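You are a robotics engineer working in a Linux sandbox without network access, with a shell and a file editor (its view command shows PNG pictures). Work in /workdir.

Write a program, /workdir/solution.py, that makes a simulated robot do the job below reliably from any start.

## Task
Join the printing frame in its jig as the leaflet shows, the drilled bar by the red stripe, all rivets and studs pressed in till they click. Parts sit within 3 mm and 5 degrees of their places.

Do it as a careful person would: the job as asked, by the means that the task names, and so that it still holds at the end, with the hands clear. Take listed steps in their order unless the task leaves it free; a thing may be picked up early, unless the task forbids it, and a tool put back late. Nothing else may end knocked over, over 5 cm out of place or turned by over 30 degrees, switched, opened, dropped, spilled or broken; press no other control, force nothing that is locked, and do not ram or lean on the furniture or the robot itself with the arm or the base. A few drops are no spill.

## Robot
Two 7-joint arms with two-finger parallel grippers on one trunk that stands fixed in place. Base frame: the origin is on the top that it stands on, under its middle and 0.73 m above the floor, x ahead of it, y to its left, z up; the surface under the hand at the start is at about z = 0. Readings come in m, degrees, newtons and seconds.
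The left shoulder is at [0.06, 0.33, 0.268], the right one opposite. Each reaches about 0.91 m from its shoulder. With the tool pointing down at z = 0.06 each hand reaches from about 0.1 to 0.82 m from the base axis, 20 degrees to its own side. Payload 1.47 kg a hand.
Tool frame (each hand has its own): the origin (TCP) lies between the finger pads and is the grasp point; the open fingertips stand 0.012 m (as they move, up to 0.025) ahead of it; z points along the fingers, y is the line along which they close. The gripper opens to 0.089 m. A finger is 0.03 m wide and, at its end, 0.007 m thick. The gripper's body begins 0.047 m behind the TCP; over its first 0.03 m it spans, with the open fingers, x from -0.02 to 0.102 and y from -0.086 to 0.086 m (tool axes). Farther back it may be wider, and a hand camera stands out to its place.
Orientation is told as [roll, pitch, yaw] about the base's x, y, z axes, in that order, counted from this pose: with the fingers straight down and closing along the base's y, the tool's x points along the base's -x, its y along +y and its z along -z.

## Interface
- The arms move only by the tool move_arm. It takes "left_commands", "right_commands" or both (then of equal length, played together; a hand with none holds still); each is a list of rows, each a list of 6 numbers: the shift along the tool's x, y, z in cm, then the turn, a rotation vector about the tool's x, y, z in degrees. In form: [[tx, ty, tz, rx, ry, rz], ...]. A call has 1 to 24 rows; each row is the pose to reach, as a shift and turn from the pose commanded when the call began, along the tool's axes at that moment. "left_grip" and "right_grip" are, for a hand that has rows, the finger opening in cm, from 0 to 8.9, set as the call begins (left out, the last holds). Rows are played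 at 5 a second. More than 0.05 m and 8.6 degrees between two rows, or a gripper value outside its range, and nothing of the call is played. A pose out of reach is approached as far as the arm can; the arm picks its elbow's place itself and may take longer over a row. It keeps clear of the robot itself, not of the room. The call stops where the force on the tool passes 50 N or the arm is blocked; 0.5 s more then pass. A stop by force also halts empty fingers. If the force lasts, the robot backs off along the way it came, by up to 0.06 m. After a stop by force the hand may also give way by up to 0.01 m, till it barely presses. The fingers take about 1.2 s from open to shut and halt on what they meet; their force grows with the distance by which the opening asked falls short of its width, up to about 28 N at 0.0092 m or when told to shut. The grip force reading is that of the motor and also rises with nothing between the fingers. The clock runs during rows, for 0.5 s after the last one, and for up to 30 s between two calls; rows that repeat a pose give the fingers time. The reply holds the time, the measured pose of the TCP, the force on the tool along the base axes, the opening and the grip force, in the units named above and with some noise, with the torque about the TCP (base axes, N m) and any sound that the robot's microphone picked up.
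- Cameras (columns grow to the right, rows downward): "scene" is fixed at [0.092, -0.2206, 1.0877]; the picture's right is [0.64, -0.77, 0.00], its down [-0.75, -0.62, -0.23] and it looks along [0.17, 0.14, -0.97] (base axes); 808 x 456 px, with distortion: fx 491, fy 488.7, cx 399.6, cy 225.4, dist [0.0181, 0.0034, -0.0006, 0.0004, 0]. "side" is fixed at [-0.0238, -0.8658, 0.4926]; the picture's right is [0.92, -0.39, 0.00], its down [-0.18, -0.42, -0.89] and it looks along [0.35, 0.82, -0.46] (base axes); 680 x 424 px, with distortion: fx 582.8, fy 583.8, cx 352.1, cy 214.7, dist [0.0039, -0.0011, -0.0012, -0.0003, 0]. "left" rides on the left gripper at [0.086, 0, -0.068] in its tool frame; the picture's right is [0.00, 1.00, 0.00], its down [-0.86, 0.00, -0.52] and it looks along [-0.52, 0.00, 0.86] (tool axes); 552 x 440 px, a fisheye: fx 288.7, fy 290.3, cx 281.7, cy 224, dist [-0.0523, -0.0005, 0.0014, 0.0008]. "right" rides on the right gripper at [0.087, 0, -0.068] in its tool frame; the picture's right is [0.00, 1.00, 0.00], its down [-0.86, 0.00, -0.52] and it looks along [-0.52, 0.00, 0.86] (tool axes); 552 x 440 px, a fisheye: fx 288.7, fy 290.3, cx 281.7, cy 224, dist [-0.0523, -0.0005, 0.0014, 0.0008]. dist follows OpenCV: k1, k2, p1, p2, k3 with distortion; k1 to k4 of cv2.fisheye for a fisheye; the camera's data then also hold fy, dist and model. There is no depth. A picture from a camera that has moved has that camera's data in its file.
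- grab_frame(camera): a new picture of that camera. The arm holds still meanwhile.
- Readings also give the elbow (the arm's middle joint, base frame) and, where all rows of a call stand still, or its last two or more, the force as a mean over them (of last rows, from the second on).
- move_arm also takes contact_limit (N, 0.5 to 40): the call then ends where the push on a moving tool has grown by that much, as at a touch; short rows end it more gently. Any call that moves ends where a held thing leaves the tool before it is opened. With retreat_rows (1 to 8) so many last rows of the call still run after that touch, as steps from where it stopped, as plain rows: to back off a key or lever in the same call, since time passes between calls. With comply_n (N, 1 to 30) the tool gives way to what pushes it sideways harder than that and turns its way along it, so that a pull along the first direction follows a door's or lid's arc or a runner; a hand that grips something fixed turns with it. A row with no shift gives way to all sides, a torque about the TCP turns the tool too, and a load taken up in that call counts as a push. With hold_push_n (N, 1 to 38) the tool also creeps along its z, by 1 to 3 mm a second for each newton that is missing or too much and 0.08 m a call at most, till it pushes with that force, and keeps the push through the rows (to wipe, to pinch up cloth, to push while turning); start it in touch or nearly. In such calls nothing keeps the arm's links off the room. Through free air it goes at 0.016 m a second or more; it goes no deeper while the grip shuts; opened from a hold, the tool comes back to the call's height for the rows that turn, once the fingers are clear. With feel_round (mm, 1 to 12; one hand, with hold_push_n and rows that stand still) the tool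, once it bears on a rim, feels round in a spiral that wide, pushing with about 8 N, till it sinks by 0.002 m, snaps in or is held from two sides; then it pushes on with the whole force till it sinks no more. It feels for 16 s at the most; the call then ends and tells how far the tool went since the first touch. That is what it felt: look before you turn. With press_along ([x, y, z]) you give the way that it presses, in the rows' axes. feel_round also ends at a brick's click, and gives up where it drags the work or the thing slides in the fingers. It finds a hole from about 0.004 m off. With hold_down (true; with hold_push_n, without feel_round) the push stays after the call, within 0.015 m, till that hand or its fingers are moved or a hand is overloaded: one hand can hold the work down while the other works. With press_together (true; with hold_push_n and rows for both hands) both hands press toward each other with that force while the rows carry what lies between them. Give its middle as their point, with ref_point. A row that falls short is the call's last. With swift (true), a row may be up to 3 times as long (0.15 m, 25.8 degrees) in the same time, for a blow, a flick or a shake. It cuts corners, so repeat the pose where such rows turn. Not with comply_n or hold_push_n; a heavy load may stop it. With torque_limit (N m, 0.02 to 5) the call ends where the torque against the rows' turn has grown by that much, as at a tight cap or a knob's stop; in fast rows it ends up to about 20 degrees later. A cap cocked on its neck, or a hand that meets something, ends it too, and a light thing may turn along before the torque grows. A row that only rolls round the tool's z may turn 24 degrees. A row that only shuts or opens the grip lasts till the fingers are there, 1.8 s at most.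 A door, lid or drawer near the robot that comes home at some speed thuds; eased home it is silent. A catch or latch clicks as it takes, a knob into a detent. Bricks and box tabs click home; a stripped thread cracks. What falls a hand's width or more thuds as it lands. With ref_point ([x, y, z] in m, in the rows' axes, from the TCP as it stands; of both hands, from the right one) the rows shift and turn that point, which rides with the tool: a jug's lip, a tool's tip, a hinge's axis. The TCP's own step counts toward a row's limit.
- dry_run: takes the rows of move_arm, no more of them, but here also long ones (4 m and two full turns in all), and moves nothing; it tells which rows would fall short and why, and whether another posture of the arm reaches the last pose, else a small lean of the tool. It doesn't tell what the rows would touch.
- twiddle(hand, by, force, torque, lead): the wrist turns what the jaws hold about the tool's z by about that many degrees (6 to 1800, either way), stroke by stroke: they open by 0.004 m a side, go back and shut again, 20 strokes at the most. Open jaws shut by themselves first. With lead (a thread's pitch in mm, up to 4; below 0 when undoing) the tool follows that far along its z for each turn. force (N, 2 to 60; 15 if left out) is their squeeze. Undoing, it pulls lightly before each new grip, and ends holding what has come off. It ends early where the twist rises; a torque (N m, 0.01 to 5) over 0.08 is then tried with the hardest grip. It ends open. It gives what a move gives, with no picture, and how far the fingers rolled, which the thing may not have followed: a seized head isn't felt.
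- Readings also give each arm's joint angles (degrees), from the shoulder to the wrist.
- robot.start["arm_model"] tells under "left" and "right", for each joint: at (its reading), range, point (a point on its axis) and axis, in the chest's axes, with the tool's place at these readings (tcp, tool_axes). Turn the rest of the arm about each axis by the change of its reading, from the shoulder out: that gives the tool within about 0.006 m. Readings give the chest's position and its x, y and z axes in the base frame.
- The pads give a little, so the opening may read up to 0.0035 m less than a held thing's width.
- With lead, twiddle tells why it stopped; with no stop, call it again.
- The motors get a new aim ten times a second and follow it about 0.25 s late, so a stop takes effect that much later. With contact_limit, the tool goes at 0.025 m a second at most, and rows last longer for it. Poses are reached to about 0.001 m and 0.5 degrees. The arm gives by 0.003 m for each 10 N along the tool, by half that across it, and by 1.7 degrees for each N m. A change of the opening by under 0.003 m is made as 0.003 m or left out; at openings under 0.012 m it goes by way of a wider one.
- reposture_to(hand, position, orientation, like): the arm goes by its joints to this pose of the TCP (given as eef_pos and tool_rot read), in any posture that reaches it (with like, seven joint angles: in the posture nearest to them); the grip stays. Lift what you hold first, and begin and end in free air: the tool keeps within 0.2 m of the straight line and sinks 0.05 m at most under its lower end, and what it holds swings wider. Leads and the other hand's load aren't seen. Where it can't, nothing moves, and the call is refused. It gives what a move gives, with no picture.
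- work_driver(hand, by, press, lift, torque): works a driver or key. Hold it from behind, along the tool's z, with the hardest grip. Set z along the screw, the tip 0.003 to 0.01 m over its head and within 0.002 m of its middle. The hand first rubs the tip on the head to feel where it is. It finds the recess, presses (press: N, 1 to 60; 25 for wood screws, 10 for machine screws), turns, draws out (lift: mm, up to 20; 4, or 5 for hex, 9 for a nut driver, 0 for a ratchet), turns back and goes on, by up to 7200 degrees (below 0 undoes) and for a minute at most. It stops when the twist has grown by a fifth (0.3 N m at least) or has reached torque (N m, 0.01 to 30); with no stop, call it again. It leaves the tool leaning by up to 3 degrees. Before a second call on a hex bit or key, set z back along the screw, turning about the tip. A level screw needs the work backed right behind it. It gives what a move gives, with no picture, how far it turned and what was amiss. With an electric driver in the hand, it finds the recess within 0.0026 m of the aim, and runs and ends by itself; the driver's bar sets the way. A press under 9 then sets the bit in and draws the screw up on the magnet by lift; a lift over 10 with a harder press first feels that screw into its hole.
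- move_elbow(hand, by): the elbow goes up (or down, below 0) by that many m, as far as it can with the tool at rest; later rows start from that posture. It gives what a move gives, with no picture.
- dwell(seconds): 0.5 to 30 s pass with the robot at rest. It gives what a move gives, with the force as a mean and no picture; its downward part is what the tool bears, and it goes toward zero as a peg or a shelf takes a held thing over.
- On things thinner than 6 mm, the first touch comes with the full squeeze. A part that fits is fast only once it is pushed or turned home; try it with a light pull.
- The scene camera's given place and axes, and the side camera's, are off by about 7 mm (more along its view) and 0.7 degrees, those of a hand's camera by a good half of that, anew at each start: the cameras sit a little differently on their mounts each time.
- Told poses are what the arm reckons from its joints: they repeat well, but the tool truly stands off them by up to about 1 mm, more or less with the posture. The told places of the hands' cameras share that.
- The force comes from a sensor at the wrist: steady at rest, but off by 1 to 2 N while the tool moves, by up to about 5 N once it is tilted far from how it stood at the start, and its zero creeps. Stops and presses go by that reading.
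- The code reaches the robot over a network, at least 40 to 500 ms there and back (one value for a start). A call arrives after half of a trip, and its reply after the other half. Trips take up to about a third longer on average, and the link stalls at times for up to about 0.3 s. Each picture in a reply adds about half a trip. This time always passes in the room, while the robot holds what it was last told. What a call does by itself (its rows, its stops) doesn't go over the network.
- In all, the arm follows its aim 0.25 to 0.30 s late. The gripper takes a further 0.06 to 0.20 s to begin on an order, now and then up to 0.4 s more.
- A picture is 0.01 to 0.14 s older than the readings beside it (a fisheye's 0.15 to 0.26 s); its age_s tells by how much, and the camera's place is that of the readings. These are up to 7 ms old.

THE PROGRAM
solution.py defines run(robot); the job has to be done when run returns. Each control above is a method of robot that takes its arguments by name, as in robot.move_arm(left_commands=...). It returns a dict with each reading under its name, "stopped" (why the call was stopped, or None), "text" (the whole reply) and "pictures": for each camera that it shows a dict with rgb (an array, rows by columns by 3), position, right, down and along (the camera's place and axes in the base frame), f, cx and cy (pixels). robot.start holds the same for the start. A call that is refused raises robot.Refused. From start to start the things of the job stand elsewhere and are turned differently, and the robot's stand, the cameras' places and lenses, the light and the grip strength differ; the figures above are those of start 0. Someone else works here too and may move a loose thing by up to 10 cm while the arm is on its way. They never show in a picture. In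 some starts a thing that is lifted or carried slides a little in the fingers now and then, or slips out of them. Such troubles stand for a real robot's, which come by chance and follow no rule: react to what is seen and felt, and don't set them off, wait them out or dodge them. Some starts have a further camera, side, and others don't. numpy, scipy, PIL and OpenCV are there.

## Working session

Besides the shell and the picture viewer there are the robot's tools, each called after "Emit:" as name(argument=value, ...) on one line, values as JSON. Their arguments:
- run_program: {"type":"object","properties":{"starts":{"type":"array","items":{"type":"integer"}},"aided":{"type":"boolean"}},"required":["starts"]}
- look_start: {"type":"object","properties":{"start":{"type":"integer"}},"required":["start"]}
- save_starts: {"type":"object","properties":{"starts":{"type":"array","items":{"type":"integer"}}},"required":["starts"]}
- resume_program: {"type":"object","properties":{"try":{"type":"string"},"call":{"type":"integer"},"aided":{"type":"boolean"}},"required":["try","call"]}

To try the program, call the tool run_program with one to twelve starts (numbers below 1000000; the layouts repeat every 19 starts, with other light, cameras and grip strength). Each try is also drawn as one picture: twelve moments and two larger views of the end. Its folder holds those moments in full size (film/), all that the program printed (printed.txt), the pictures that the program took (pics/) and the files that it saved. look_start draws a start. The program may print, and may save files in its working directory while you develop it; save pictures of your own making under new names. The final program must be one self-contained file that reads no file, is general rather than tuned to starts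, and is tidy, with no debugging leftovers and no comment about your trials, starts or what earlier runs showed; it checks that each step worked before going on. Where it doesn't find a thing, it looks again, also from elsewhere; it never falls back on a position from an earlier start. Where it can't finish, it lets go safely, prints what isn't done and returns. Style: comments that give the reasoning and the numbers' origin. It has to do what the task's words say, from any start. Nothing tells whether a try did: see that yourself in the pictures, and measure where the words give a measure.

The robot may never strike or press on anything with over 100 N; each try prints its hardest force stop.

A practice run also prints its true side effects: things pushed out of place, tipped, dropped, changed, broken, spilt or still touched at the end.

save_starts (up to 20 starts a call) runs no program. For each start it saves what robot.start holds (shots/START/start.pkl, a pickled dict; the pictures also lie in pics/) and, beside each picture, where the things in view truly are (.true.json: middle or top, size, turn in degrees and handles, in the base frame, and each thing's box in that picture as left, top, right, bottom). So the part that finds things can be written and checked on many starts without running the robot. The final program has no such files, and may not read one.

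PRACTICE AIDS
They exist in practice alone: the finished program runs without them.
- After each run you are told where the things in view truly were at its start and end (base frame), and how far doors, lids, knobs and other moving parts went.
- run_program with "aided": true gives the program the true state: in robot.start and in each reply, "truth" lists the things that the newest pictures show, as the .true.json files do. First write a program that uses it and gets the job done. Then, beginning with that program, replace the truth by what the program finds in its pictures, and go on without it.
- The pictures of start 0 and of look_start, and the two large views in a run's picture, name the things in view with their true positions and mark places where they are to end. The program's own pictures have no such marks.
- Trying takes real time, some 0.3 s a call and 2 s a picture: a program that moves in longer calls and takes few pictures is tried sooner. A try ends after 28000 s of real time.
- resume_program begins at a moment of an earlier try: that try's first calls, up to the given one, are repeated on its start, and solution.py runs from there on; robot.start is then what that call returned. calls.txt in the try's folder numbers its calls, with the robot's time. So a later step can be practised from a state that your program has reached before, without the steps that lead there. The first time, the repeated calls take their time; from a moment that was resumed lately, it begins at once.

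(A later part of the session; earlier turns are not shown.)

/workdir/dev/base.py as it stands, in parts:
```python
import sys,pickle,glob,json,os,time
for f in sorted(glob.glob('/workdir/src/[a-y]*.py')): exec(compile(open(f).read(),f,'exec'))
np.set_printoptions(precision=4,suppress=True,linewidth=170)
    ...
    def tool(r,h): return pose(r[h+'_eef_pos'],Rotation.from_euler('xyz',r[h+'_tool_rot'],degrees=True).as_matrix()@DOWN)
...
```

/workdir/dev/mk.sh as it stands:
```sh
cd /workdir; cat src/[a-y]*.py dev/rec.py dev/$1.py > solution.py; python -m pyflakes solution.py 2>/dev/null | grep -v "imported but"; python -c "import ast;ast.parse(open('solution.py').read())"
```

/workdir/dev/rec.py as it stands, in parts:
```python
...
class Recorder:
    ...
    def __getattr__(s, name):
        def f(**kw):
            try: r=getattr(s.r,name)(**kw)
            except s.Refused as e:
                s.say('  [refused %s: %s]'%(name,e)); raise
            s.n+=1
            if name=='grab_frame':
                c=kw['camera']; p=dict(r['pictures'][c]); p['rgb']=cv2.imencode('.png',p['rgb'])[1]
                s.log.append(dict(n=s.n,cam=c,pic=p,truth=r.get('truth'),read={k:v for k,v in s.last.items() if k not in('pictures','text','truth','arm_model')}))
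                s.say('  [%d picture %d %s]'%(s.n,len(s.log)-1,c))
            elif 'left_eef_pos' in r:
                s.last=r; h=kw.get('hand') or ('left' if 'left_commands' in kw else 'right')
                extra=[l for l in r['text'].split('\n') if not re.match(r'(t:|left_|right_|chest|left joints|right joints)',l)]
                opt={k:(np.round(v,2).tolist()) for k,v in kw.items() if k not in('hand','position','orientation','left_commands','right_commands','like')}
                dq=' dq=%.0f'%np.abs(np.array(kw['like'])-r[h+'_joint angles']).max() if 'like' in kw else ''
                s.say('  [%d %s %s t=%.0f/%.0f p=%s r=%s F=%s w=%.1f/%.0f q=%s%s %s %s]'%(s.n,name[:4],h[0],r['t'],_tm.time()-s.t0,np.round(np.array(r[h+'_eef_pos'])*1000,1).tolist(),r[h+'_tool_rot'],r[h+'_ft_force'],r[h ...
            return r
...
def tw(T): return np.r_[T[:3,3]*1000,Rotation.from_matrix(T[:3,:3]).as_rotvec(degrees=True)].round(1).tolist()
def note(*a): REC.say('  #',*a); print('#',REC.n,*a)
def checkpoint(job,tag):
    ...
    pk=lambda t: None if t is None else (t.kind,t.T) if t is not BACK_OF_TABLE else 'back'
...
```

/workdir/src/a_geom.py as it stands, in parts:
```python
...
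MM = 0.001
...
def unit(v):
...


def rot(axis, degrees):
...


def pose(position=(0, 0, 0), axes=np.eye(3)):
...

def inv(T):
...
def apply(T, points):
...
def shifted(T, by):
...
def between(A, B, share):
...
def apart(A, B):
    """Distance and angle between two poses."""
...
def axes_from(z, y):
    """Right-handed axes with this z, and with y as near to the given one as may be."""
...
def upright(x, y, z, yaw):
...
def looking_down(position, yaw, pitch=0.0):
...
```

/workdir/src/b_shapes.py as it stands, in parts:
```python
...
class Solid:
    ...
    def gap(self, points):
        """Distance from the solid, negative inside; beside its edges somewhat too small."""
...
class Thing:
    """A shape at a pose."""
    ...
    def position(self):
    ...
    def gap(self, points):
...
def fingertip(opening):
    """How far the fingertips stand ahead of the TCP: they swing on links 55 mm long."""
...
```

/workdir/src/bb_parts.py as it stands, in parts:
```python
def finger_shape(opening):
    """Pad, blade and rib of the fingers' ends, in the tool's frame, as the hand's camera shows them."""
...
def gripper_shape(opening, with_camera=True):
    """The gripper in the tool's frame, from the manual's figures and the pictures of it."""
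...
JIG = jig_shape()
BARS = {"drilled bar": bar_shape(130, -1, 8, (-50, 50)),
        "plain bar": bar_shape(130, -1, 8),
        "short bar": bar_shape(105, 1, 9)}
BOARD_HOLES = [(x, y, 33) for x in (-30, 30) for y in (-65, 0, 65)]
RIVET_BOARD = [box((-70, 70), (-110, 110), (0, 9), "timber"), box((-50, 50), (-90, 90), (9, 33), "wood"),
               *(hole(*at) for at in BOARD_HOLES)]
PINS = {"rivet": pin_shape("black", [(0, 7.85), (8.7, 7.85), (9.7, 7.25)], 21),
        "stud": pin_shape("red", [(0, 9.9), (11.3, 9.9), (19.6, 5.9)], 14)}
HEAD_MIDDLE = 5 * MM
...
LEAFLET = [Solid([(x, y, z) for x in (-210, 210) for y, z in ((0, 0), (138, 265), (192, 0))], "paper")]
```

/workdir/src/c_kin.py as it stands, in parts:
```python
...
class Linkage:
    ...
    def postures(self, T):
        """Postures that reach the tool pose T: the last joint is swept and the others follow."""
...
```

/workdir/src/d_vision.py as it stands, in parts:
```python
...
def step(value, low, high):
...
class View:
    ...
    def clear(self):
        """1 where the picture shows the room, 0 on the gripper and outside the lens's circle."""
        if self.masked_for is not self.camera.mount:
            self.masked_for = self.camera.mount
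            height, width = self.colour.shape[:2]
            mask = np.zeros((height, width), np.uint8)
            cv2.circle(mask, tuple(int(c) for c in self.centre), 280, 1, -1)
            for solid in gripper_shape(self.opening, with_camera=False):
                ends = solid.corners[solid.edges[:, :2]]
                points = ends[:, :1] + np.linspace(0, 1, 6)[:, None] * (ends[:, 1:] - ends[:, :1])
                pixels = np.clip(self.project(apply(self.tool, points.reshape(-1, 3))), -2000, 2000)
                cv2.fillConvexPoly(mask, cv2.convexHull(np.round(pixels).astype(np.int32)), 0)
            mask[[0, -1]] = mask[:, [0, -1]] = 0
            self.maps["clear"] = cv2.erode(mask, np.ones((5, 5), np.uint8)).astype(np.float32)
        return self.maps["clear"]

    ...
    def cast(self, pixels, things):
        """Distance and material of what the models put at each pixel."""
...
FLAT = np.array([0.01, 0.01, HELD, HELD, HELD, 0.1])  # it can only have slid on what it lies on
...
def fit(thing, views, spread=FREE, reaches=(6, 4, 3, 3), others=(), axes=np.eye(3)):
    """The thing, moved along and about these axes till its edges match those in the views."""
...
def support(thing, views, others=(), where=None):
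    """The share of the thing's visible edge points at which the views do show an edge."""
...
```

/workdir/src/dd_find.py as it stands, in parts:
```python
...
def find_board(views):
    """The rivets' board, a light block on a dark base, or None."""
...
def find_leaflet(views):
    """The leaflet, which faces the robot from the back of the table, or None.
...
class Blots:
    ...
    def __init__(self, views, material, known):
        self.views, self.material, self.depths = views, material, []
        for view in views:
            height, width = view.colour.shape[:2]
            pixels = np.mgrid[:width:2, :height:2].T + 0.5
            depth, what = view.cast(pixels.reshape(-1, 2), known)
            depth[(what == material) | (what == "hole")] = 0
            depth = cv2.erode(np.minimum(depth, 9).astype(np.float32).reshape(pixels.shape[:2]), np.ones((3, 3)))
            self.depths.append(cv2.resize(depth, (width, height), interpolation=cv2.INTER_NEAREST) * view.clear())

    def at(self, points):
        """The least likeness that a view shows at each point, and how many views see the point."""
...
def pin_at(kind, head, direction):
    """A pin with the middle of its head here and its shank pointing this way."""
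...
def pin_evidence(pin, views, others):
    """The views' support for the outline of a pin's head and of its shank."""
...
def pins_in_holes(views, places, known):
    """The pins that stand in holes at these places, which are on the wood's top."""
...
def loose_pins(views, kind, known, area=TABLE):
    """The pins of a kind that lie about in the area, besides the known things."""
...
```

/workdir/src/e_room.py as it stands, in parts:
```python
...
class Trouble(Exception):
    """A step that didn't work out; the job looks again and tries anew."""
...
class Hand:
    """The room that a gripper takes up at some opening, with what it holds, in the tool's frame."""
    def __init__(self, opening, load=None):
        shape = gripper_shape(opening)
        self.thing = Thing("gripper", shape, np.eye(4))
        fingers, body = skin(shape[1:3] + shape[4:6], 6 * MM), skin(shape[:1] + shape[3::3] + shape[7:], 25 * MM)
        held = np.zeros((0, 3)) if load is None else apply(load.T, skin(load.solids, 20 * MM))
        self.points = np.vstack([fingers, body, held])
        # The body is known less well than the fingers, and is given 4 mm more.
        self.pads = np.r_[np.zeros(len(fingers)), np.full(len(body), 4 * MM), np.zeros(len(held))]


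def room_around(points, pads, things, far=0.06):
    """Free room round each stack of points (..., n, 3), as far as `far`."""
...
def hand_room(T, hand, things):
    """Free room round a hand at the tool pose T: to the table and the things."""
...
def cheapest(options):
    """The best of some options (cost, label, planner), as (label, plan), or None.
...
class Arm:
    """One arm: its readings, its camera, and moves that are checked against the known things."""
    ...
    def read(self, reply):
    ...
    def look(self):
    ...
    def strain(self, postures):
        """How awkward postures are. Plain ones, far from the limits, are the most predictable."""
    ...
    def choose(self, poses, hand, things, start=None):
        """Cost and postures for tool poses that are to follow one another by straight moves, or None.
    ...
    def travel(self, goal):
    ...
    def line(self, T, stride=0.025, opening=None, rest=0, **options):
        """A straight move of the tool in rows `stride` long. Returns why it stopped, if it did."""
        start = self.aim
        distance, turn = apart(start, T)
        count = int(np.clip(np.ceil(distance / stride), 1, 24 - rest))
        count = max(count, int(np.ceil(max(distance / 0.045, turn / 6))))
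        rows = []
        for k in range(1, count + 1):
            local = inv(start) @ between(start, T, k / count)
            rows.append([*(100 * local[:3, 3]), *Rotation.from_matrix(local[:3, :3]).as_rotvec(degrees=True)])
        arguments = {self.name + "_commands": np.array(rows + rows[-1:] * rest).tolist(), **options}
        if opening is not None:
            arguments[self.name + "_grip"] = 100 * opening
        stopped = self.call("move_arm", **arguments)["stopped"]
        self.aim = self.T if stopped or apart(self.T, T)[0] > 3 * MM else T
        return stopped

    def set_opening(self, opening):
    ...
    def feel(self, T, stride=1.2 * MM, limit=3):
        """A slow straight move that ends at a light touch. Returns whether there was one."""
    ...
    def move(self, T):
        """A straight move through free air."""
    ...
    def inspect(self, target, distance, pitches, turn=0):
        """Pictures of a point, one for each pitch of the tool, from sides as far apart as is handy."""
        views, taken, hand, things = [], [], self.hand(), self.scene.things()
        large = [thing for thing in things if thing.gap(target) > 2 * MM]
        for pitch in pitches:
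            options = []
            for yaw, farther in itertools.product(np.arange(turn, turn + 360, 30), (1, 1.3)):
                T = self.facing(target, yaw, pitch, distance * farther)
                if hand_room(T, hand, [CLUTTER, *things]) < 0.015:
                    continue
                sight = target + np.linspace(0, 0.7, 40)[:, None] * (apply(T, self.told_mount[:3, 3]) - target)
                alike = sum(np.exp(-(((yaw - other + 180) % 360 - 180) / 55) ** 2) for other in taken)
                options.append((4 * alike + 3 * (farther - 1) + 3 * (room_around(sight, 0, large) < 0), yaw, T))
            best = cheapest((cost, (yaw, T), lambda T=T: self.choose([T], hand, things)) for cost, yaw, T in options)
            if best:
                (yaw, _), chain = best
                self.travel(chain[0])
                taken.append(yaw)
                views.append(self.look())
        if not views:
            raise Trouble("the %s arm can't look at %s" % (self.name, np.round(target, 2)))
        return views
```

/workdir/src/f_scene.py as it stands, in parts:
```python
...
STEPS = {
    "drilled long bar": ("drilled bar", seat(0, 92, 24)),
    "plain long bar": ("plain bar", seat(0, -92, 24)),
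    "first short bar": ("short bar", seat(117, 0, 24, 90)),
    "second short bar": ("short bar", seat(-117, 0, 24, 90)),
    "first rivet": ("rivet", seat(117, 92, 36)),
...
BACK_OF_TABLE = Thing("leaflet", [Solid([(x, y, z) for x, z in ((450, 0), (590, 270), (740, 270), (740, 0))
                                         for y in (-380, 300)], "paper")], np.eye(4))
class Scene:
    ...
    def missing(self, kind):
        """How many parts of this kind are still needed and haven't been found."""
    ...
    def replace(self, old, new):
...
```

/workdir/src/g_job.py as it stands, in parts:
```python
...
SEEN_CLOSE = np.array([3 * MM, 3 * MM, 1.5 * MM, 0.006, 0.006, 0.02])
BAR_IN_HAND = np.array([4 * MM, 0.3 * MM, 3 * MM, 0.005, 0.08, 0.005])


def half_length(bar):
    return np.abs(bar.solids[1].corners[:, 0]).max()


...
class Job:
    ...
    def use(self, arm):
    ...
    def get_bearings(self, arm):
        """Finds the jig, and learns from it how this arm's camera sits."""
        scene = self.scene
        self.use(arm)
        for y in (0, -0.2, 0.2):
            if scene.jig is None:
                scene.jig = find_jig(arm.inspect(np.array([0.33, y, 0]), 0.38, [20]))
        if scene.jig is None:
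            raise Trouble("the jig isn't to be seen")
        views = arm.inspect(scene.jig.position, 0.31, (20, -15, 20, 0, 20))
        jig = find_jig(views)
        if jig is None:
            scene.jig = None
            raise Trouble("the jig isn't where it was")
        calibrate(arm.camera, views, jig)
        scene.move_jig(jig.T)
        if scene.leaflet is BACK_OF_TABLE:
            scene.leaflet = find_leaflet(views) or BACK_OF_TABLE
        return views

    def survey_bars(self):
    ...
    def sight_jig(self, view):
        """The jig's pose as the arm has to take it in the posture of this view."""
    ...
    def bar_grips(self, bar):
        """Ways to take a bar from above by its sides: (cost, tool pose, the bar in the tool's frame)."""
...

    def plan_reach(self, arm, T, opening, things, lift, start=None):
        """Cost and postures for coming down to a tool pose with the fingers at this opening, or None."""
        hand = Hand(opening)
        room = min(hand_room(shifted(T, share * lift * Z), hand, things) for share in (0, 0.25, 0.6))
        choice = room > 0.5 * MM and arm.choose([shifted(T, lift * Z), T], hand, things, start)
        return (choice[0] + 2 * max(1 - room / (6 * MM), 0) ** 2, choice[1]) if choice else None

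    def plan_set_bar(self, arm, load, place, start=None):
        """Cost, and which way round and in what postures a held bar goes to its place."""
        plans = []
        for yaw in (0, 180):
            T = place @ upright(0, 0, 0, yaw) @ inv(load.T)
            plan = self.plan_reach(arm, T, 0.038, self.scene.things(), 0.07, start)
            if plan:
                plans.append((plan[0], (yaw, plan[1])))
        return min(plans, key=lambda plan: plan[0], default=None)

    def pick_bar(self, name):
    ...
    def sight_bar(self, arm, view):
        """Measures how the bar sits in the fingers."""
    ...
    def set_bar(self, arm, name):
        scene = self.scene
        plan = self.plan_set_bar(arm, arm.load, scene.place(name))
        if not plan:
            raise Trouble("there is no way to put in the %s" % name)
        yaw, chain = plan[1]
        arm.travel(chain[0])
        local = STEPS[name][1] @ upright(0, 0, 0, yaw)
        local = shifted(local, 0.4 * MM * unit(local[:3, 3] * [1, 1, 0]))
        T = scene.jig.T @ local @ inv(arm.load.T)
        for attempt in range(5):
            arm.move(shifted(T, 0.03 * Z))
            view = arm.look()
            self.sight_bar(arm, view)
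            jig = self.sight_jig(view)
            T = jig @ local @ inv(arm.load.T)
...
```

```bash
cd /workdir; python - <<'E'
s=open('src/d_vision.py').read()
a=s.index('            mask = np.zeros((height, width), np.uint8)'); b=s.index('            mask[[0, -1]] = mask')
s=s[:a]+'''            pixels = np.mgrid[:width:2, :height:2].T + 0.5
            gripper = Thing("gripper", gripper_shape(self.opening, with_camera=False), self.tool)
            free = np.isinf(self.cast(pixels.reshape(-1, 2), [gripper])[0]).reshape(pixels.shape[:2])
            free &= np.linalg.norm(pixels - self.centre, axis=2) < 280
            mask = cv2.resize(free.astype(np.uint8), (width, height), interpolation=cv2.INTER_NEAREST)
'''+s[b:]
open('src/d_vision.py','w').write(s)
s=open('src/e_room.py').read()
s=s.replace('''        self.aim = self.T if stopped or apart(self.T, T)[0] > 3 * MM else T
''','''        if stopped and distance > 0:  # the commanded pose stays on the line, as far as the tool got
            T = between(start, T, (self.T[:3, 3] - start[:3, 3]) @ (T[:3, 3] - start[:3, 3]) / distance ** 2)
        self.aim = T if apart(self.T, T)[0] < 4 * MM else self.T
''')
open('src/e_room.py','w').write(s)

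s=open('src/g_job.py').read()
s=s.replace('''        if scene.leaflet is BACK_OF_TABLE:
            scene.leaflet = find_leaflet(views) or BACK_OF_TABLE
        return views
''','''        return views
''')
a=s.index('    def plan_reach('); b=s.index('    def plan_set_bar(')
s=s[:a]+'''    def plan_reach(self, arm, T, opening, things, lift, start=None):
        """Cost and postures for coming down to a tool pose with the fingers at this opening, or None."""
        hand = Hand(opening)
        if hand_room(T, hand, things) < 0.8 * MM:
            return None
        # Little room under the fingertips is normal; little room beside them is a risk.
        room = min(hand_room(shifted(T, height * Z), hand, things) for height in (5 * MM, 15 * MM, 30 * MM))
        choice = room > 0.8 * MM and arm.choose([shifted(T, lift * Z), T], hand, things, start)
        return (choice[0] + 3 * max(1 - room / (5 * MM), 0) ** 2, choice[1]) if choice else None

'''+s[b:]
a=s.index('        local = STEPS[name][1] @ upright(0, 0, 0, yaw)')
s=s[:a]+'''        kind, local = STEPS[name][0], STEPS[name][1] @ upright(0, 0, 0, yaw)
        outward, along = unit(local[:3, 3] * [1, 1, 0]), local[:3, 0]
        T = scene.jig.T @ local @ inv(arm.load.T)
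        # A short bar has the long ones' square shoulders on its inner side, and the stops' lead-in
        # on the outer. If it lands on something all the same, the next try is a little to the side.
        for out, aside in ((1, 0), (1.7, 1), (1.7, -1), (1, 0), (0, 0), (2.2, 0)):
            arm.move(shifted(T, 0.03 * Z))
            view = arm.look()
            self.sight_bar(arm, view)
            jig = self.sight_jig(view)
            T = jig @ shifted(local, (out * outward * (1 if kind == "short bar" else 0.3) + aside * along) * MM) @ inv(arm.load.T)
            arm.move(shifted(T, 0.025 * Z))
            arm.feel(shifted(T, -3.5 * MM * Z), limit=5)
            note('down', tw(inv(jig @ STEPS[name][1]) @ arm.T @ arm.load.T @ upright(0, 0, 0, yaw)))
            if (arm.T @ arm.load.T)[2, 3] < (jig @ local)[2, 3] + 2.5 * MM:
                break
        else:
            raise Trouble("the %s doesn't go down into its place" % name)
        # Long bars are slid out against their stops, which leaves the short ones 1.9 mm of play.
        slide = 0.2 * MM if kind == "short bar" else 3 * MM
        arm.feel(jig @ shifted(local, slide * outward + 0.5 * MM * Z) @ inv(arm.load.T), 0.4 * MM)
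        note('slid', tw(inv(jig @ STEPS[name][1]) @ arm.T @ arm.load.T @ upright(0, 0, 0, yaw)))
        bar, arm.load = arm.load.at(scene.jig.T @ shifted(local, min(slide, 1.3 * MM) * outward)), None
        arm.set_opening(0.038)
        arm.move(shifted(T, 0.07 * Z))
        scene.built[name] = bar
        view = arm.look()
        jig = self.sight_jig(view)
        bar = fit(bar.at(jig @ inv(scene.jig.T) @ bar.T), [view], FLAT * 0.3, (6, 4, 3), scene.things(but=bar))
        note('built', tw(inv(jig @ STEPS[name][1]) @ bar.T @ upright(0, 0, 0, yaw)), 'support %.2f' % support(bar, [view], scene.things(but=scene.built[name])))
        scene.built[name] = bar.at(scene.jig.T @ inv(jig) @ bar.T)

    def close_up_frame(self):
        """Slides the plain bar toward the drilled one, which brings the laps' holes in line."""
        scene, arm = self.scene, self.use(self.left)
        bar = scene.built["plain long bar"]
        best = cheapest((cost, T, lambda T=T: self.plan_reach(arm, T, 0.04, scene.things(), 0.07))
                        for cost, T, _ in self.bar_grips(bar))
        if not best:
            raise Trouble("there is no way to close up the frame")
        T, chain = best
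        arm.set_opening(0.04)
        arm.travel(chain[0])
        T = self.sight_jig(arm.look()) @ inv(scene.jig.T) @ T
        inward = scene.jig.T[:3, 1]
        if arm.feel(T, 3 * MM, 4):
            raise Trouble("the fingers met something beside the plain bar")
        # 7 mm to the bar, 3.2 mm of play in the frame, and 2 mm more for the touch.
        arm.feel(shifted(T, 12.2 * MM * inward), 0.6 * MM)
        note('closed', (arm.T[:3, 3] - T[:3, 3]) @ inward)
        arm.move(shifted(T, 3 * MM * inward))
        arm.move(shifted(T, 3 * MM * inward + 0.07 * Z))
'''
open('src/g_job.py','w').write(s)
E
cat > src/h_pins.py <<'E'

    # -- rivets and studs

    def survey_pins(self, target=np.array([0.32, -0.35, 0.02])):
        scene, arm = self.scene, self.use(self.right)
        views = arm.inspect(target, 0.35, (20, 0, 20))
        scene.loose = [part for part in scene.loose if part.kind not in PINS]
        scene.board = find_board(views)
        if scene.board:
            scene.loose += pins_in_holes(views, apply(scene.board.T, np.array(BOARD_HOLES) * MM), scene.things())
        for kind in PINS:
            if scene.missing(kind) > 0:
                scene.loose += loose_pins(views, kind, scene.things(), ((0.12, 0.55), (-0.6, -0.1)))[:scene.missing(kind)]
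        return views

    def inspect_pin(self, arm, pin):
        """The pin, measured from close by from three sides."""
        scene = self.scene
        views = arm.inspect(pin.position, 0.18, (-12, -12, -12))
        if scene.board and scene.board.gap(pin.position) < 0.06:
            board = fit(scene.board, views, SEEN_CLOSE, (8, 5, 3), scene.things(but=scene.board))
            note('board', tw(inv(scene.board.T) @ board.T))
            scene.board = board
        others = scene.things(but=pin)
        holes = apply(scene.board.T, np.array(BOARD_HOLES) * MM) if scene.board else []
        found = pins_in_holes(views, [at for at in holes if np.linalg.norm(at - pin.position) < 0.02], others)
        found = found or loose_pins(views, pin.kind, others, [(at - 0.03, at + 0.03) for at in pin.position[:2]])
        if not found:
            scene.replace(pin, None)
            raise Trouble("a %s isn't where it was" % pin.kind)
        note('pin', tw(pin.T)[:3], '->', tw(found[0].T)[:3], np.round(-found[0].T[:3, 2], 2), np.round(pin_evidence(found[0], views, others), 2))
        return scene.replace(pin, found[0]), views

    def pin_grips(self, pin, things):
        """Ways to take a pin across its head so that enough of the shank stands clear of the fingers.

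        Gives (cost, tool pose, opening). `slant` is the angle between the fingers and the shank.
        """
        shank, head = -pin.T[:3, 2], apply(pin.T, HEAD_MIDDLE * Z)
        width, length = pin_size(pin)
        if shank[2] < -0.95:
            closings = [unit(np.cross(shank, rot(Z, yaw) @ X)) for yaw in range(0, 360, 30)]
            turns = [(closing, slant, abs(slant) / 25) for closing in closings for slant in (0, 20, -20)]
        else:
            level = unit(np.cross(shank, Z))
            turns = [(side * rot(shank, roll) @ level, side * slant, abs(roll) / 12 + 0.3 * (side < 0))
                     for side in (1, -1) for roll in (0, 20, -20) for slant in (-66, -55, -44, -33, -22)]
        tip = fingertip(width)
        places = np.array([(x, 0, tip / MM - depth) for x in np.arange(-12, 13, 1.5) for depth in np.arange(3, 13, 0.75)]) * MM
        corners = np.array([(x, 0, z) for x in (-16 * MM, 16 * MM) for z in (tip, tip - 0.04)])
        near = [thing for thing in things if thing.gap(head) < 0.06]
        for (closing, slant, cost), opening in itertools.product(turns, (width + 11 * MM, width + 6 * MM)):
            R = axes_from(rot(closing, slant) @ shank, closing)
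            if R[2, 2] > -0.45:
                continue
            direction = shank @ R
            # The head touches each pad along a line, as much of which as may be should lie on the pad.
            line = places[:, None] + np.linspace(-4.3, 3.7, 9)[:, None] * MM * direction
            hold = step(np.minimum(14 * MM - np.abs(line[..., 0]), tip - line[..., 2]), 0.5 * MM, 3.5 * MM).mean(1)
            free = length + HEAD_MIDDLE + places @ direction - (corners @ direction).max()
            costs = 5 * (1 - hold) + np.maximum(13 * MM - free, 0) / (3 * MM) + np.abs(places[:, 0]) / 0.05
            usable = np.flatnonzero((hold > 0.5) & (free > 7.5 * MM))
            points = head + (Hand(opening).fingers - places[usable, None]) @ R.T
            room = np.minimum(points[..., 2].min(1), room_around(points, 0, near))
            usable = usable[room > 1.2 * MM]
            if len(usable):
                k = usable[costs[usable].argmin()]
                yield cost + costs[k] + 1.0 * (opening < width + 8 * MM), pose(head - R @ places[k], R), opening

    def plan_set_pin(self, arm, load, place, start=None):
        """Cost, and the pose in the hole (in its frame) and the postures for putting a held pin in."""
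        width, length = pin_size(load)
        corners = Thing("fingers", finger_shape(width), inv(load.T)).corners()
        depth = min(length + corners[:, 2].min() - 3 * MM, length - 2 * MM)
        things = self.scene.things()

        def planner(local):
            plan = self.plan_reach(arm, place @ local @ inv(load.T), width + 10 * MM, things, 0.05, start)
            return plan and (plan[0], plan)

        best = cheapest((0, local, lambda local=local: planner(local))
                        for local in (upright(0, 0, length - depth, yaw) for yaw in range(0, 360, 20)))
        return best and (best[1][0], (best[0], best[1][1]))

    def plan_pin(self, arm, pin, name):
        things, plans = self.scene.things(but=pin), {}

        def planner(T, opening):
            pick = self.plan_reach(arm, T, opening, things, 0.06)
            if not pick:
                return None
            load = pin.at(inv(T) @ pin.T)
            key = tuple(np.round(load.T[:3, 2], 2))  # the way on depends on little but the slant
            if key not in plans:
                plans[key] = self.plan_set_pin(arm, load, self.scene.place(name), pick[1][0])
            return plans[key] and (pick[0] + plans[key][0], pick[1])

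        return cheapest((cost, (T, opening), lambda grip=(T, opening): planner(*grip))
                        for cost, T, opening in self.pin_grips(pin, things))

    def pick_pin(self, name):
        scene, arm = self.scene, self.use(self.right)
        pin = min((pin for pin in scene.loose if pin.kind == STEPS[name][0]), key=lambda pin: -pin.T[2, 2])
        pin, views = self.inspect_pin(arm, pin)
        best = self.plan_pin(arm, pin, name)
        if not best:
            raise Trouble("there is no way to take the %s" % name)
        (T, opening), chain = best
        note('grip', tw(inv(T) @ pin.T)[:3], np.round(-(inv(T) @ pin.T)[:3, 2], 2), opening)
        arm.set_opening(opening)
        arm.travel(chain[0])
        arm.move(shifted(T, 0.04 * Z))
        view, others = arm.look(), scene.things(but=pin)
        seen = fit(pin, [view], np.array([2, 2, 0.3, 1, 1, 10]) * MM, (8, 5, 3, 3), others)
        note('hover', np.round((seen.position - pin.position) / MM, 1), np.round(pin_evidence(seen, [view], others), 2))
        if support(seen, [view], others) < 0.3:
            raise Trouble("the %s isn't where it was" % name)
        T = shifted(T, seen.position - pin.position)
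        arm.move(shifted(T, 0.022 * Z))
        if arm.feel(T, 1.5 * MM) and arm.T[2, 3] > T[2, 3] + 2 * MM:
            raise Trouble("the fingers met something on their way to the %s" % name)
        arm.set_opening(0)
        if not -3.5 * MM < arm.opening - pin_size(pin)[0] < 2 * MM:
            raise Trouble("the fingers missed the %s" % name)
        scene.replace(pin, None)
        load = inv(arm.T) @ seen.T
        arm.load = pin.at(pose(load[:3, 3] * [1, 0, 1], axes_from(load[:3, 2] * [1, 0, 1], Y)))
        arm.feel(shifted(T, 0.024 * Z), 2 * MM, 30)
        arm.move(shifted(T, 0.06 * Z))
        return arm

    def sight_pin(self, arm, view):
        """Measures how the pin sits in the fingers."""
        others = self.scene.things()
        pin = fit(view.held[0], [view], PIN_IN_HAND, (8, 5, 3, 3), others, view.tool[:3, :3])
        load = pin.at(inv(view.tool) @ pin.T)
        note('in hand', np.round((load.position - arm.load.position) / MM, 1), tw(load.T @ inv(arm.load.T))[3:], np.round(pin_evidence(pin, [view], others), 2))
        arm.load, view.held = load, [pin]

    def set_pin(self, arm, name):
        scene = self.scene
        plan = self.plan_set_pin(arm, arm.load, scene.place(name))
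        if not plan:
            raise Trouble("there is no way to put in the %s" % name)
        local, chain = plan[1]
        width, length = pin_size(arm.load)
        depth = length - local[2, 3]
        arm.travel(chain[0])
        arm.move(shifted(scene.place(name) @ local @ inv(arm.load.T), (depth + 12 * MM) * Z))
        view = arm.look()
        self.sight_pin(arm, view)
        hole = self.sight_hole(view, name)
        T = hole @ local @ inv(arm.load.T)
        for x, y in ((0, 0), (1.8, 0), (-1.8, 0), (0, 1.8), (0, -1.8)):
            U = shifted(T, np.array([x, y, 0]) * MM)
            arm.move(shifted(U, (depth + 3 * MM) * Z))
            arm.feel(U, 0.8 * MM)
            tip = apply(inv(hole) @ arm.T @ arm.load.T, -length * Z)
            note('tip', np.round(tip / MM, 1), 'of', round(depth / MM, 1))
            if tip[2] < -4 * MM:
                break
        else:
            raise Trouble("the %s doesn't find its hole" % name)
        pin, arm.load = arm.load.at(scene.place(name)), None
        arm.set_opening(width + 10 * MM)
        arm.move(shifted(T, 0.05 * Z))
        view = arm.look()
        hole = self.sight_hole(view, name)
        pin = max((fit(pin.at(shifted(hole, height * MM * Z)), [view], np.array([0.5, 0.5, 4, 20, 20, 1]) * MM, (8, 5, 3), scene.things())
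                   for height in (2, 8, 14)), key=lambda pin: support(pin, [view], scene.things()))
        note('stands', tw(inv(hole) @ pin.T), np.round(pin_evidence(pin, [view], scene.things()), 2))
        scene.built[name] = pin.at(scene.place(name) @ inv(hole) @ pin.T)

    def sight_hole(self, view, name):
        """Where the hole for a pin is, as the arm has to take it in the posture of this view."""
        scene = self.scene
        jig = self.sight_jig(view)
        place, change = jig @ STEPS[name][1], jig @ inv(scene.jig.T)
        top = min((part for part in scene.built.values() if part.kind in BARS),
                  key=lambda bar: bar.gap(scene.place(name)[:3, 3] - 3 * MM * Z))
        others = [thing.at(change @ thing.T) for thing in scene.things(but=top)] + view.held
        bar = fit(top.at(change @ top.T), [view], FLAT * 0.1, (5, 3, 3), others)
        holes = apply(bar.T, [solid.middle for solid in bar.solids if solid.marking])
        hole = holes[np.linalg.norm(holes - place[:3, 3], axis=1).argmin()]
        note('hole', np.round(apply(inv(place), hole) / MM, 1), 'bar', tw(inv(change @ top.T) @ bar.T), 'support %.2f' % support(bar, [view], others))
        return pose(hole, place[:3, :3])

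    def press_pin(self, arm, name):
        scene = self.scene
        pin = scene.built[name]
        height = pin.solids[0].corners[:, 2].max() + fingertip(0)
        best = cheapest((0, T, lambda T=T: self.plan_reach(arm, T, 0, scene.things(but=pin), 0.06))
                        for T in (looking_down(scene.place(name)[:3, 3] + height * Z, yaw) for yaw in range(0, 360, 30)))
        if not best:
            raise Trouble("there is no way to press the %s" % name)
        T, chain = best
        arm.set_opening(0)
        arm.travel(chain[0])
        hole = self.sight_hole(arm.look(), name)
        T = pose(hole[:3, 3] + height * Z, T[:3, :3])
        arm.move(shifted(T, 0.02 * Z))
        arm.feel(shifted(T, -3 * MM * Z))
        note('touch', np.round((arm.T[:3, 3] - T[:3, 3]) / MM, 1))
        for limit in (10, 10, 10, 10):
            arm.feel(shifted(arm.aim, -0.012 * Z), 0.8 * MM, limit)
            note('pressed', np.round((arm.T[:3, 3] - T[:3, 3]) / MM, 1), arm.force)
        arm.line(arm.aim, rest=8, hold_push_n=36)
        note('pressed', np.round((arm.T[:3, 3] - T[:3, 3]) / MM, 1), arm.force)
        arm.move(shifted(T, 0.06 * Z))
        scene.built[name] = pin.at(scene.place(name))
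        arm.look()
E
python - <<'E'
s=open('/workdir/src/g_job.py').read()
s=s.replace('''

def half_length(bar):''','''PIN_IN_HAND = np.array([1 * MM, 0.3 * MM, 0.7 * MM, 0.01, 0.03, 0.01])


def pin_size(pin):
    """The width of a pin's head and the length of its shank."""
    return 2 * pin.solids[0].corners[:, 0].max(), -pin.solids[1].corners[:, 2].min()


def half_length(bar):''').replace('0.005, 0.08, 0.005])\nPIN','0.005, 0.08, 0.005])\nPIN').replace('0.08, 0.005])PIN','0.08, 0.005])\nPIN')
open('/workdir/src/g_job.py','w').write(s)
s=open('/workdir/src/e_room.py').read()
s=s.replace('''        self.points = np.vstack([fingers, body, held])
''','''        self.fingers, self.points = fingers, np.vstack([fingers, body, held])
''')
open('/workdir/src/e_room.py','w').write(s)
s=open('/workdir/dev/rec.py').read()
s+='''_line=Arm.line
def line(self,T,*a,**k):
    r=_line(self,T,*a,**k); REC.lines[-1]+=' err=%s'%np.r_[(self.T[:3,3]-self.aim[:3,3])*1000,Rotation.from_matrix(self.T[:3,:3]@self.aim[:3,:3].T).as_rotvec(degrees=True)].round(1).tolist(); return r
Arm.line=line
'''
s=s.replace("extra=[l for l in r['text'].split('\\n') if not","extra=[l.replace('the force on the tool changed by as much as was asked; the commanded pose now lies on the row\\'s line, as far along as the tool got','touch') for l in r['text'].split('\\n') if not")
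open('/workdir/dev/rec.py','w').write(s)
E
sed -n 8,18p src/g_job.py
cat > dev/e5.py <<'E'
def go(robot):
    job=Job(robot)
    views=job.get_bearings(job.left)+job.get_bearings(job.right); job.scene.leaflet=find_leaflet(views) or BACK_OF_TABLE
    job.survey_pins(); job.survey_bars()
    note([(t.kind,tw(t.T)) for t in job.scene.things()])
    checkpoint(job,'surveyed')
    for name in list(STEPS)[:4]:
        note('==',name)
        arm=job.pick_bar(name); job.set_bar(arm,name); checkpoint(job,name)
    job.close_up_frame(); checkpoint(job,'closed')
    for name in list(STEPS)[4:]:
        note('==',name)
        arm=job.pick_pin(name); job.set_pin(arm,name); checkpoint(job,name); job.press_pin(arm,name); checkpoint(job,name)
E
sh dev/mk.sh e5
python - <<'E'
import pickle
s=pickle.load(open('/workdir/shots/15/start.pkl','rb')); print(s.keys())
import glob,json
print(json.load(open(glob.glob('/workdir/shots/15/**/*scene.true.json',recursive=True)[0])))
E
```

```text
SEEN_CLOSE = np.array([3 * MM, 3 * MM, 1.5 * MM, 0.006, 0.006, 0.02])
BAR_IN_HAND = np.array([4 * MM, 0.3 * MM, 3 * MM, 0.005, 0.08, 0.005])
PIN_IN_HAND = np.array([1 * MM, 0.3 * MM, 0.7 * MM, 0.01, 0.03, 0.01])


def pin_size(pin):
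    """The width of a pin's head and the length of its shank."""
    return 2 * pin.solids[0].corners[:, 0].max(), -pin.solids[1].corners[:, 2].min()


def half_length(bar):
dict_keys(['stopped', 'text', 't', 'left_eef_pos', 'left_tool_rot', 'left_ft_force', 'left_moment', 'left_width', 'left_finger_force', 'left_joint angles', 'left_elbow', 'right_eef_pos', 'right_tool_rot', 'right_ft_force', 'right_moment', 'right_width', 'right_finger_force', 'right_joint angles', 'right_elbow', 'chest position', 'chest axes', 'pictures', 'arm_model'])
{'time_s': 0.0, 'things': [{'name': 'frame jig', 'centre': [0.281, -0.032, 0.015], 'size': [0.3, 0.25, 0.03], 'yaw': -108.0, 'tilt': 0, 'foot_top_z': [0.0, 0.03], 'box': [270, 167, 487, 366]}, {'name': 'short bar', 'centre': [0.241, 0.417, 0.02], 'size': [0.21, 0.026, 0.024], 'yaw': 161.0, 'tilt': 13, 'foot_top_z': [-0.002, 0.041], 'box': [98, 177, 167, 263]}, {'name': 'drilled long bar', 'centre': [0.305, 0.322, 0.021], 'size': [0.26, 0.026, 0.024], 'yaw': -1.0, 'tilt': 0, 'foot_top_z': [0.009, 0.033], 'box': [157, 144, 222, 279]}, {'name': 'short bar', 'centre': [0.338, 0.263, 0.021], 'size': [0.21, 0.026, 0.024], 'yaw': -2.0, 'tilt': 0, 'foot_top_z': [0.009, 0.033], 'box': [199, 143, 252, 252]}, {'name': 'plain long bar', 'centre': [0.302, 0.206, 0.021], 'size': [0.26, 0.026, 0.024], 'yaw': -1.0, 'tilt': 0, 'foot_top_z': [0.009, 0.033], 'box': [222, 157, 281, 294]}, {'name': 'black push rivet', 'centre': [0.305, -0.297, 0.012], 'size': [0.016, 0.016, 0.031], 'yaw': 84.0, 'tilt': 51, 'foot_top_z': [-0.006, 0.029], 'box': [522, 274, 539, 285]}, {'name': 'black push rivet', 'centre': [0.316, -0.402, 0.028], 'size': [0.016, 0.016, 0.031], 'yaw': -81.0, 'tilt': 0, 'foot_top_z': [0.012, 0.043], 'box': [589, 275, 600, 286]}, {'name': 'black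 push rivet', 'centre': [0.389, -0.294, 0.016], 'size': [0.016, 0.016, 0.031], 'yaw': -17.0, 'tilt': 78, 'foot_top_z': [0.003, 0.028], 'box': [531, 225, 541, 242]}, {'name': 'black push rivet', 'centre': [0.358, -0.434, 0.015], 'size': [0.016, 0.016, 0.031], 'yaw': -51.0, 'tilt': 71, 'foot_top_z': [0.001, 0.028], 'box': [604, 258, 616, 274]}, {'name': 'red register stud', 'centre': [0.435, -0.322, 0.036], 'size': [0.02, 0.02, 0.034], 'yaw': -81.0, 'tilt': 0, 'foot_top_z': [0.019, 0.053], 'box': [551, 202, 563, 215]}, {'name': 'red register stud', 'centre': [0.444, -0.382, 0.036], 'size': [0.02, 0.02, 0.034], 'yaw': -81.0, 'tilt': 0, 'foot_top_z': [0.019, 0.053], 'box': [584, 203, 597, 216]}, {'name': 'frame leaflet', 'centre': [0.579, 0.023, 0.133], 'size': [0.42, 0.193, 0.265], 'yaw': -92.0, 'tilt': 0, 'foot_top_z': [0.0, 0.265], 'box': [262, -7, 522, 180]}, {'name': 'rivet board', 'centre': [0.375, -0.362, 0.017], 'size': [0.14, 0.22, 0.033], 'yaw': -81.0, 'tilt': 0, 'foot_top_z': [0.0, 0.033], 'box': [529, 190, 614, 312]}, {'name': 'timber board', 'centre': [0.307, 0.293, 0.009], 'size': [0.23, 0.28, 0.017], 'yaw': -91.0, 'tilt': 0, 'foot_top_z': [0.0, 0.017], 'box': [121, 130, 291, 301]}]}
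```

```bash
cd /workdir; cat >> dev/base.py <<'E'
class Fake:
    class Refused(Exception): pass
    def __init__(s,n): s.start=pickle.load(open(f'/workdir/shots/{n}/start.pkl','rb'))
def fakejob(n):
    job=Job(Fake(n)); sc=job.scene
    tr=json.load(open(glob.glob(f'/workdir/shots/{n}/**/*scene.true.json',recursive=True)[0]))['things']
    for f in glob.glob(f'/workdir/shots/{n}/**/*.true.json',recursive=True):
        tr+=[t for t in json.load(open(f))['things'] if not any(t['centre']==u['centre'] for u in tr)]
    job.truth=tr
    for t in tr:
        T=upright(*t['centre'][:2],0,t['yaw'])
        if 'jig' in t['name']: sc.jig=Thing('jig',JIG,T)
        if 'leaflet' in t['name']: sc.leaflet=Thing('leaflet',LEAFLET,T@pose((0,-0.096,0)))
        if 'rivet board' in t['name']: sc.board=Thing('board',RIVET_BOARD,T)
    for a in (job.left,job.right):
        T=looking_down((0.33,0.44*a.side,0.26),120*a.side); q=a.linkage.postures(T); a.q=q[a.strain(q).argmin()]; a.T=a.aim=T
    return job
E
cat > dev/t12.py <<'E'
exec(open('/workdir/dev/base.py').read())
job=fakejob(0); sc=job.scene
for name in list(STEPS)[:4]: sc.built[name]=Thing(STEPS[name][0],BARS[STEPS[name][0]],sc.place(name))
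rng=np.random.default_rng(0)
for name in list(STEPS)[4:8]:
  for yaw in range(0,360,60):
    d=rot(Z,yaw)@rot(Y,12)@X
    pin=pin_at('rivet',np.array([0.3,-0.21,0.0087]),d); sc.loose=[pin]
    t0=time.time(); best=job.plan_pin(job.right,pin,name)
    if not best: print(name,yaw,'none',time.time()-t0); continue
    (T,op),chain=best; load=pin.at(inv(T)@pin.T); p=job.plan_set_pin(job.right,load,sc.place(name),chain[0])
    print(name,yaw,'load',tw(load.T)[:3],(-load.T[:3,2]).round(2),round(op,3),chain[1].round(),'| %.1f'%p[0],tw(p[1][0])[[2,5]],p[1][1][1].round(),'%.1fs'%(time.time()-t0))
print(pin.corners()[:,2].min())
E
python dev/t12.py
```

```text
Traceback (most recent call last):
  File "/workdir/dev/t12.py", line 1, in <module>
    exec(open('/workdir/dev/base.py').read())
    ~~~~^^^^^^^^^^^^^^^^^^^^^^^^^^^^^^^^^^^^^
  File "<string>", line 2, in <module>
  File "/workdir/src/h_pins.py", line 4
    def survey_pins(self, target=np.array([0.32, -0.35, 0.02])):
IndentationError: unexpected indent
```

```bash
cd /workdir; python - <<'E'
s=open('dev/base.py').read()
s=s.replace("for f in sorted(glob.glob('/workdir/src/[a-y]*.py')): exec(compile(open(f).read(),f,'exec'))","_s=''.join(open(f).read() for f in sorted(glob.glob('/workdir/src/[a-y]*.py'))); open('/workdir/v/all_src.py','w').write(_s); exec(compile(_s,'/workdir/v/all_src.py','exec'))")
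open('dev/base.py','w').write(s)
E
python dev/t12.py
```

```text
first rivet 0 load [-7.57  0.   23.37] [-0.91 -0.    0.41] 0.027 [  37.  -15.  -19.  176.  -51.   11. -112.] | 1.1 [10.47 80.  ] [ 62.  45. -11.  96. -28.  96. 153.] 1.9s
first rivet 60 load [-7.57  0.   23.37] [-0.91  0.    0.41] 0.027 [  20.    5.  -13.  152. -146.  -19.  -84.] | 1.5 [ 10.47 -20.  ] [ 60.  40.  -5. 104. -36.  92. 154.] 1.8s
first rivet 120 load [-7.57  0.   23.37] [-0.91 -0.    0.41] 0.027 [ 11.  -9.  11. 166.  30.  28.  54.] | 0.9 [ 10.47 120.  ] [ -17.   29.   17.  127.   52.   73. -153.] 1.7s
first rivet 180 load [-7.57  0.   23.37] [-0.91 -0.    0.41] 0.027 [ 24.  -4.  -0. 159.   8.  36.  16.] | 0.8 [ 10.47 100.  ] [ -25.   27.   24.  132.   55.   67. -153.] 1.4s
first rivet 240 load [-7.57  0.   23.37] [-0.91 -0.    0.41] 0.027 [ 13.  -4.  18. 159.  -8.  35. -22.] | 0.9 [ 10.47 140.  ] [ 61.  49. -14.  90. -22. 100. 153.] 1.7s
first rivet 300 load [-7.57  0.   23.37] [-0.91 -0.    0.41] 0.027 [ 27. -10.   6. 168. -27.  25. -63.] | 1.0 [ 10.47 100.  ] [ 63.  42. -10. 101. -32.  93. 153.] 2.0s
second rivet 0 load [-7.57  0.   23.37] [-0.91 -0.    0.41] 0.027 [  37.  -15.  -19.  176.  -51.   11. -112.] | 1.1 [ 10.47 -20.  ] [  34.   44.   14.  100.   42.   85. -146.] 1.8s
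second rivet 60 load [-7.57  0.   23.37] [-0.91  0.    0.41] 0.027 [  20.    5.  -13.  152. -146.  -19.  -84.] | 1.8 [  10.47 -100.  ] [  40.   62.   20.   67.   19.  107. -144.] 1.7s
second rivet 120 load [-7.57  0.   23.37] [-0.91 -0.    0.41] 0.027 [ 11.  -9.  11. 166.  30.  28.  54.] | 0.8 [ 10.47 160.  ] [  28.   36.   16.  114.   53.   73. -147.] 1.6s
second rivet 180 load [-7.57  0.   23.37] [-0.91 -0.    0.41] 0.027 [ 24.  -4.  -0. 159.   8.  36.  16.] | 0.8 [ 10.47 140.  ] [  21.   34.   23.  120.   56.   67. -147.] 1.3s
second rivet 240 load [-7.57  0.   23.37] [-0.91 -0.    0.41] 0.027 [ 13.  -4.  18. 159.  -8.  35. -22.] | 0.7 [10.47 40.  ] [  29.   40.   17.  108.   46.   78. -146.] 1.6s
second rivet 300 load [-7.57  0.   23.37] [-0.91 -0.    0.41] 0.027 [ 27. -10.   6. 168. -27.  25. -63.] | 0.8 [ 10.47 -20.  ] [  24.   38.   21.  114.   49.   72. -146.] 1.9s
third rivet 0 load [-7.57  0.   23.37] [-0.91 -0.    0.41] 0.027 [  37.  -15.  -19.  176.  -51.   11. -112.] | 1.6 [ 10.47 120.  ] [ 62.  62.  21.  67. -64. 108. 144.] 1.8s
third rivet 60 load [-7.57  0.   23.37] [-0.91  0.    0.41] 0.027 [  20.    5.  -13.  152. -146.  -19.  -84.] | 2.7 [ 10.47 160.  ] [ -35.   74.   71.  134.   19.    2. -111.] 1.8s
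third rivet 120 load [-7.13  0.   25.22] [0.37 0.   0.93] 0.027 [ -43.   21.   34.  146.   36.   60. -158.] | 0.7 [  8.9 140. ] [ 19.  31.  27. 109.  12.  44.  80.] 1.9s
third rivet 180 load [-7.57  0.   23.37] [-0.91 -0.    0.41] 0.027 [ 24.  -4.  -0. 159.   8.  36.  16.] | 1.4 [ 10.47 100.  ] [  16.   33.   16.  120.   83.   56. -148.] 1.3s
third rivet 240 load [-7.57  0.   23.37] [-0.91 -0.    0.41] 0.027 [ 13.  -4.  18. 159.  -8.  35. -22.] | 1.6 [ 10.47 180.  ] [ 63.  71.  23.  51. -64. 116. 142.] 1.9s
third rivet 300 load [-7.57  0.   23.37] [-0.91 -0.    0.41] 0.027 [ 27. -10.   6. 168. -27.  25. -63.] | 1.6 [ 10.47 140.  ] [ 64.  57.  18.  76. -64. 101. 144.] 2.1s
fourth rivet 0 load [-7.57  0.   23.37] [-0.91 -0.    0.41] 0.027 [  37.  -15.  -19.  176.  -51.   11. -112.] | 1.1 [10.47 20.  ] [   2.   44.   42.  113.   -7.   97. -153.] 2.0s
fourth rivet 60 load [-7.57  0.   23.37] [-0.91  0.    0.41] 0.027 [  20.    5.  -13.  152. -146.  -19.  -84.] | 1.7 [  10.47 -100.  ] [  -4.   42.   42.  117.   -2.   93. -152.] 2.0s
fourth rivet 120 load [-7.57  0.   23.37] [-0.91 -0.    0.41] 0.027 [ 11.  -9.  11. 166.  30.  28.  54.] | 0.9 [ 10.47 160.  ] [ -24.   27.   39.  139.   25.   74. -154.] 1.8s
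fourth rivet 180 load [-7.57  0.   23.37] [-0.91 -0.    0.41] 0.027 [ 24.  -4.  -0. 159.   8.  36.  16.] | 0.9 [  10.47 -160.  ] [   1.   44.   42.  114.   -6.   96. -153.] 1.5s
fourth rivet 240 load [-7.57  0.   23.37] [-0.91 -0.    0.41] 0.027 [ 13.  -4.  18. 159.  -8.  35. -22.] | 0.8 [10.47 40.  ] [ -18.   29.   36.  135.   22.   78. -154.] 1.8s
fourth rivet 300 load [-7.57  0.   23.37] [-0.91 -0.    0.41] 0.027 [ 27. -10.   6. 168. -27.  25. -63.] | 0.9 [ 10.47 -20.  ] [ -19.   26.   34.  138.   26.   76. -156.] 2.1s
5.338385486988381e-06
```

```bash
cd /workdir; sh dev/mk.sh e5
```

```text
(no output)
```

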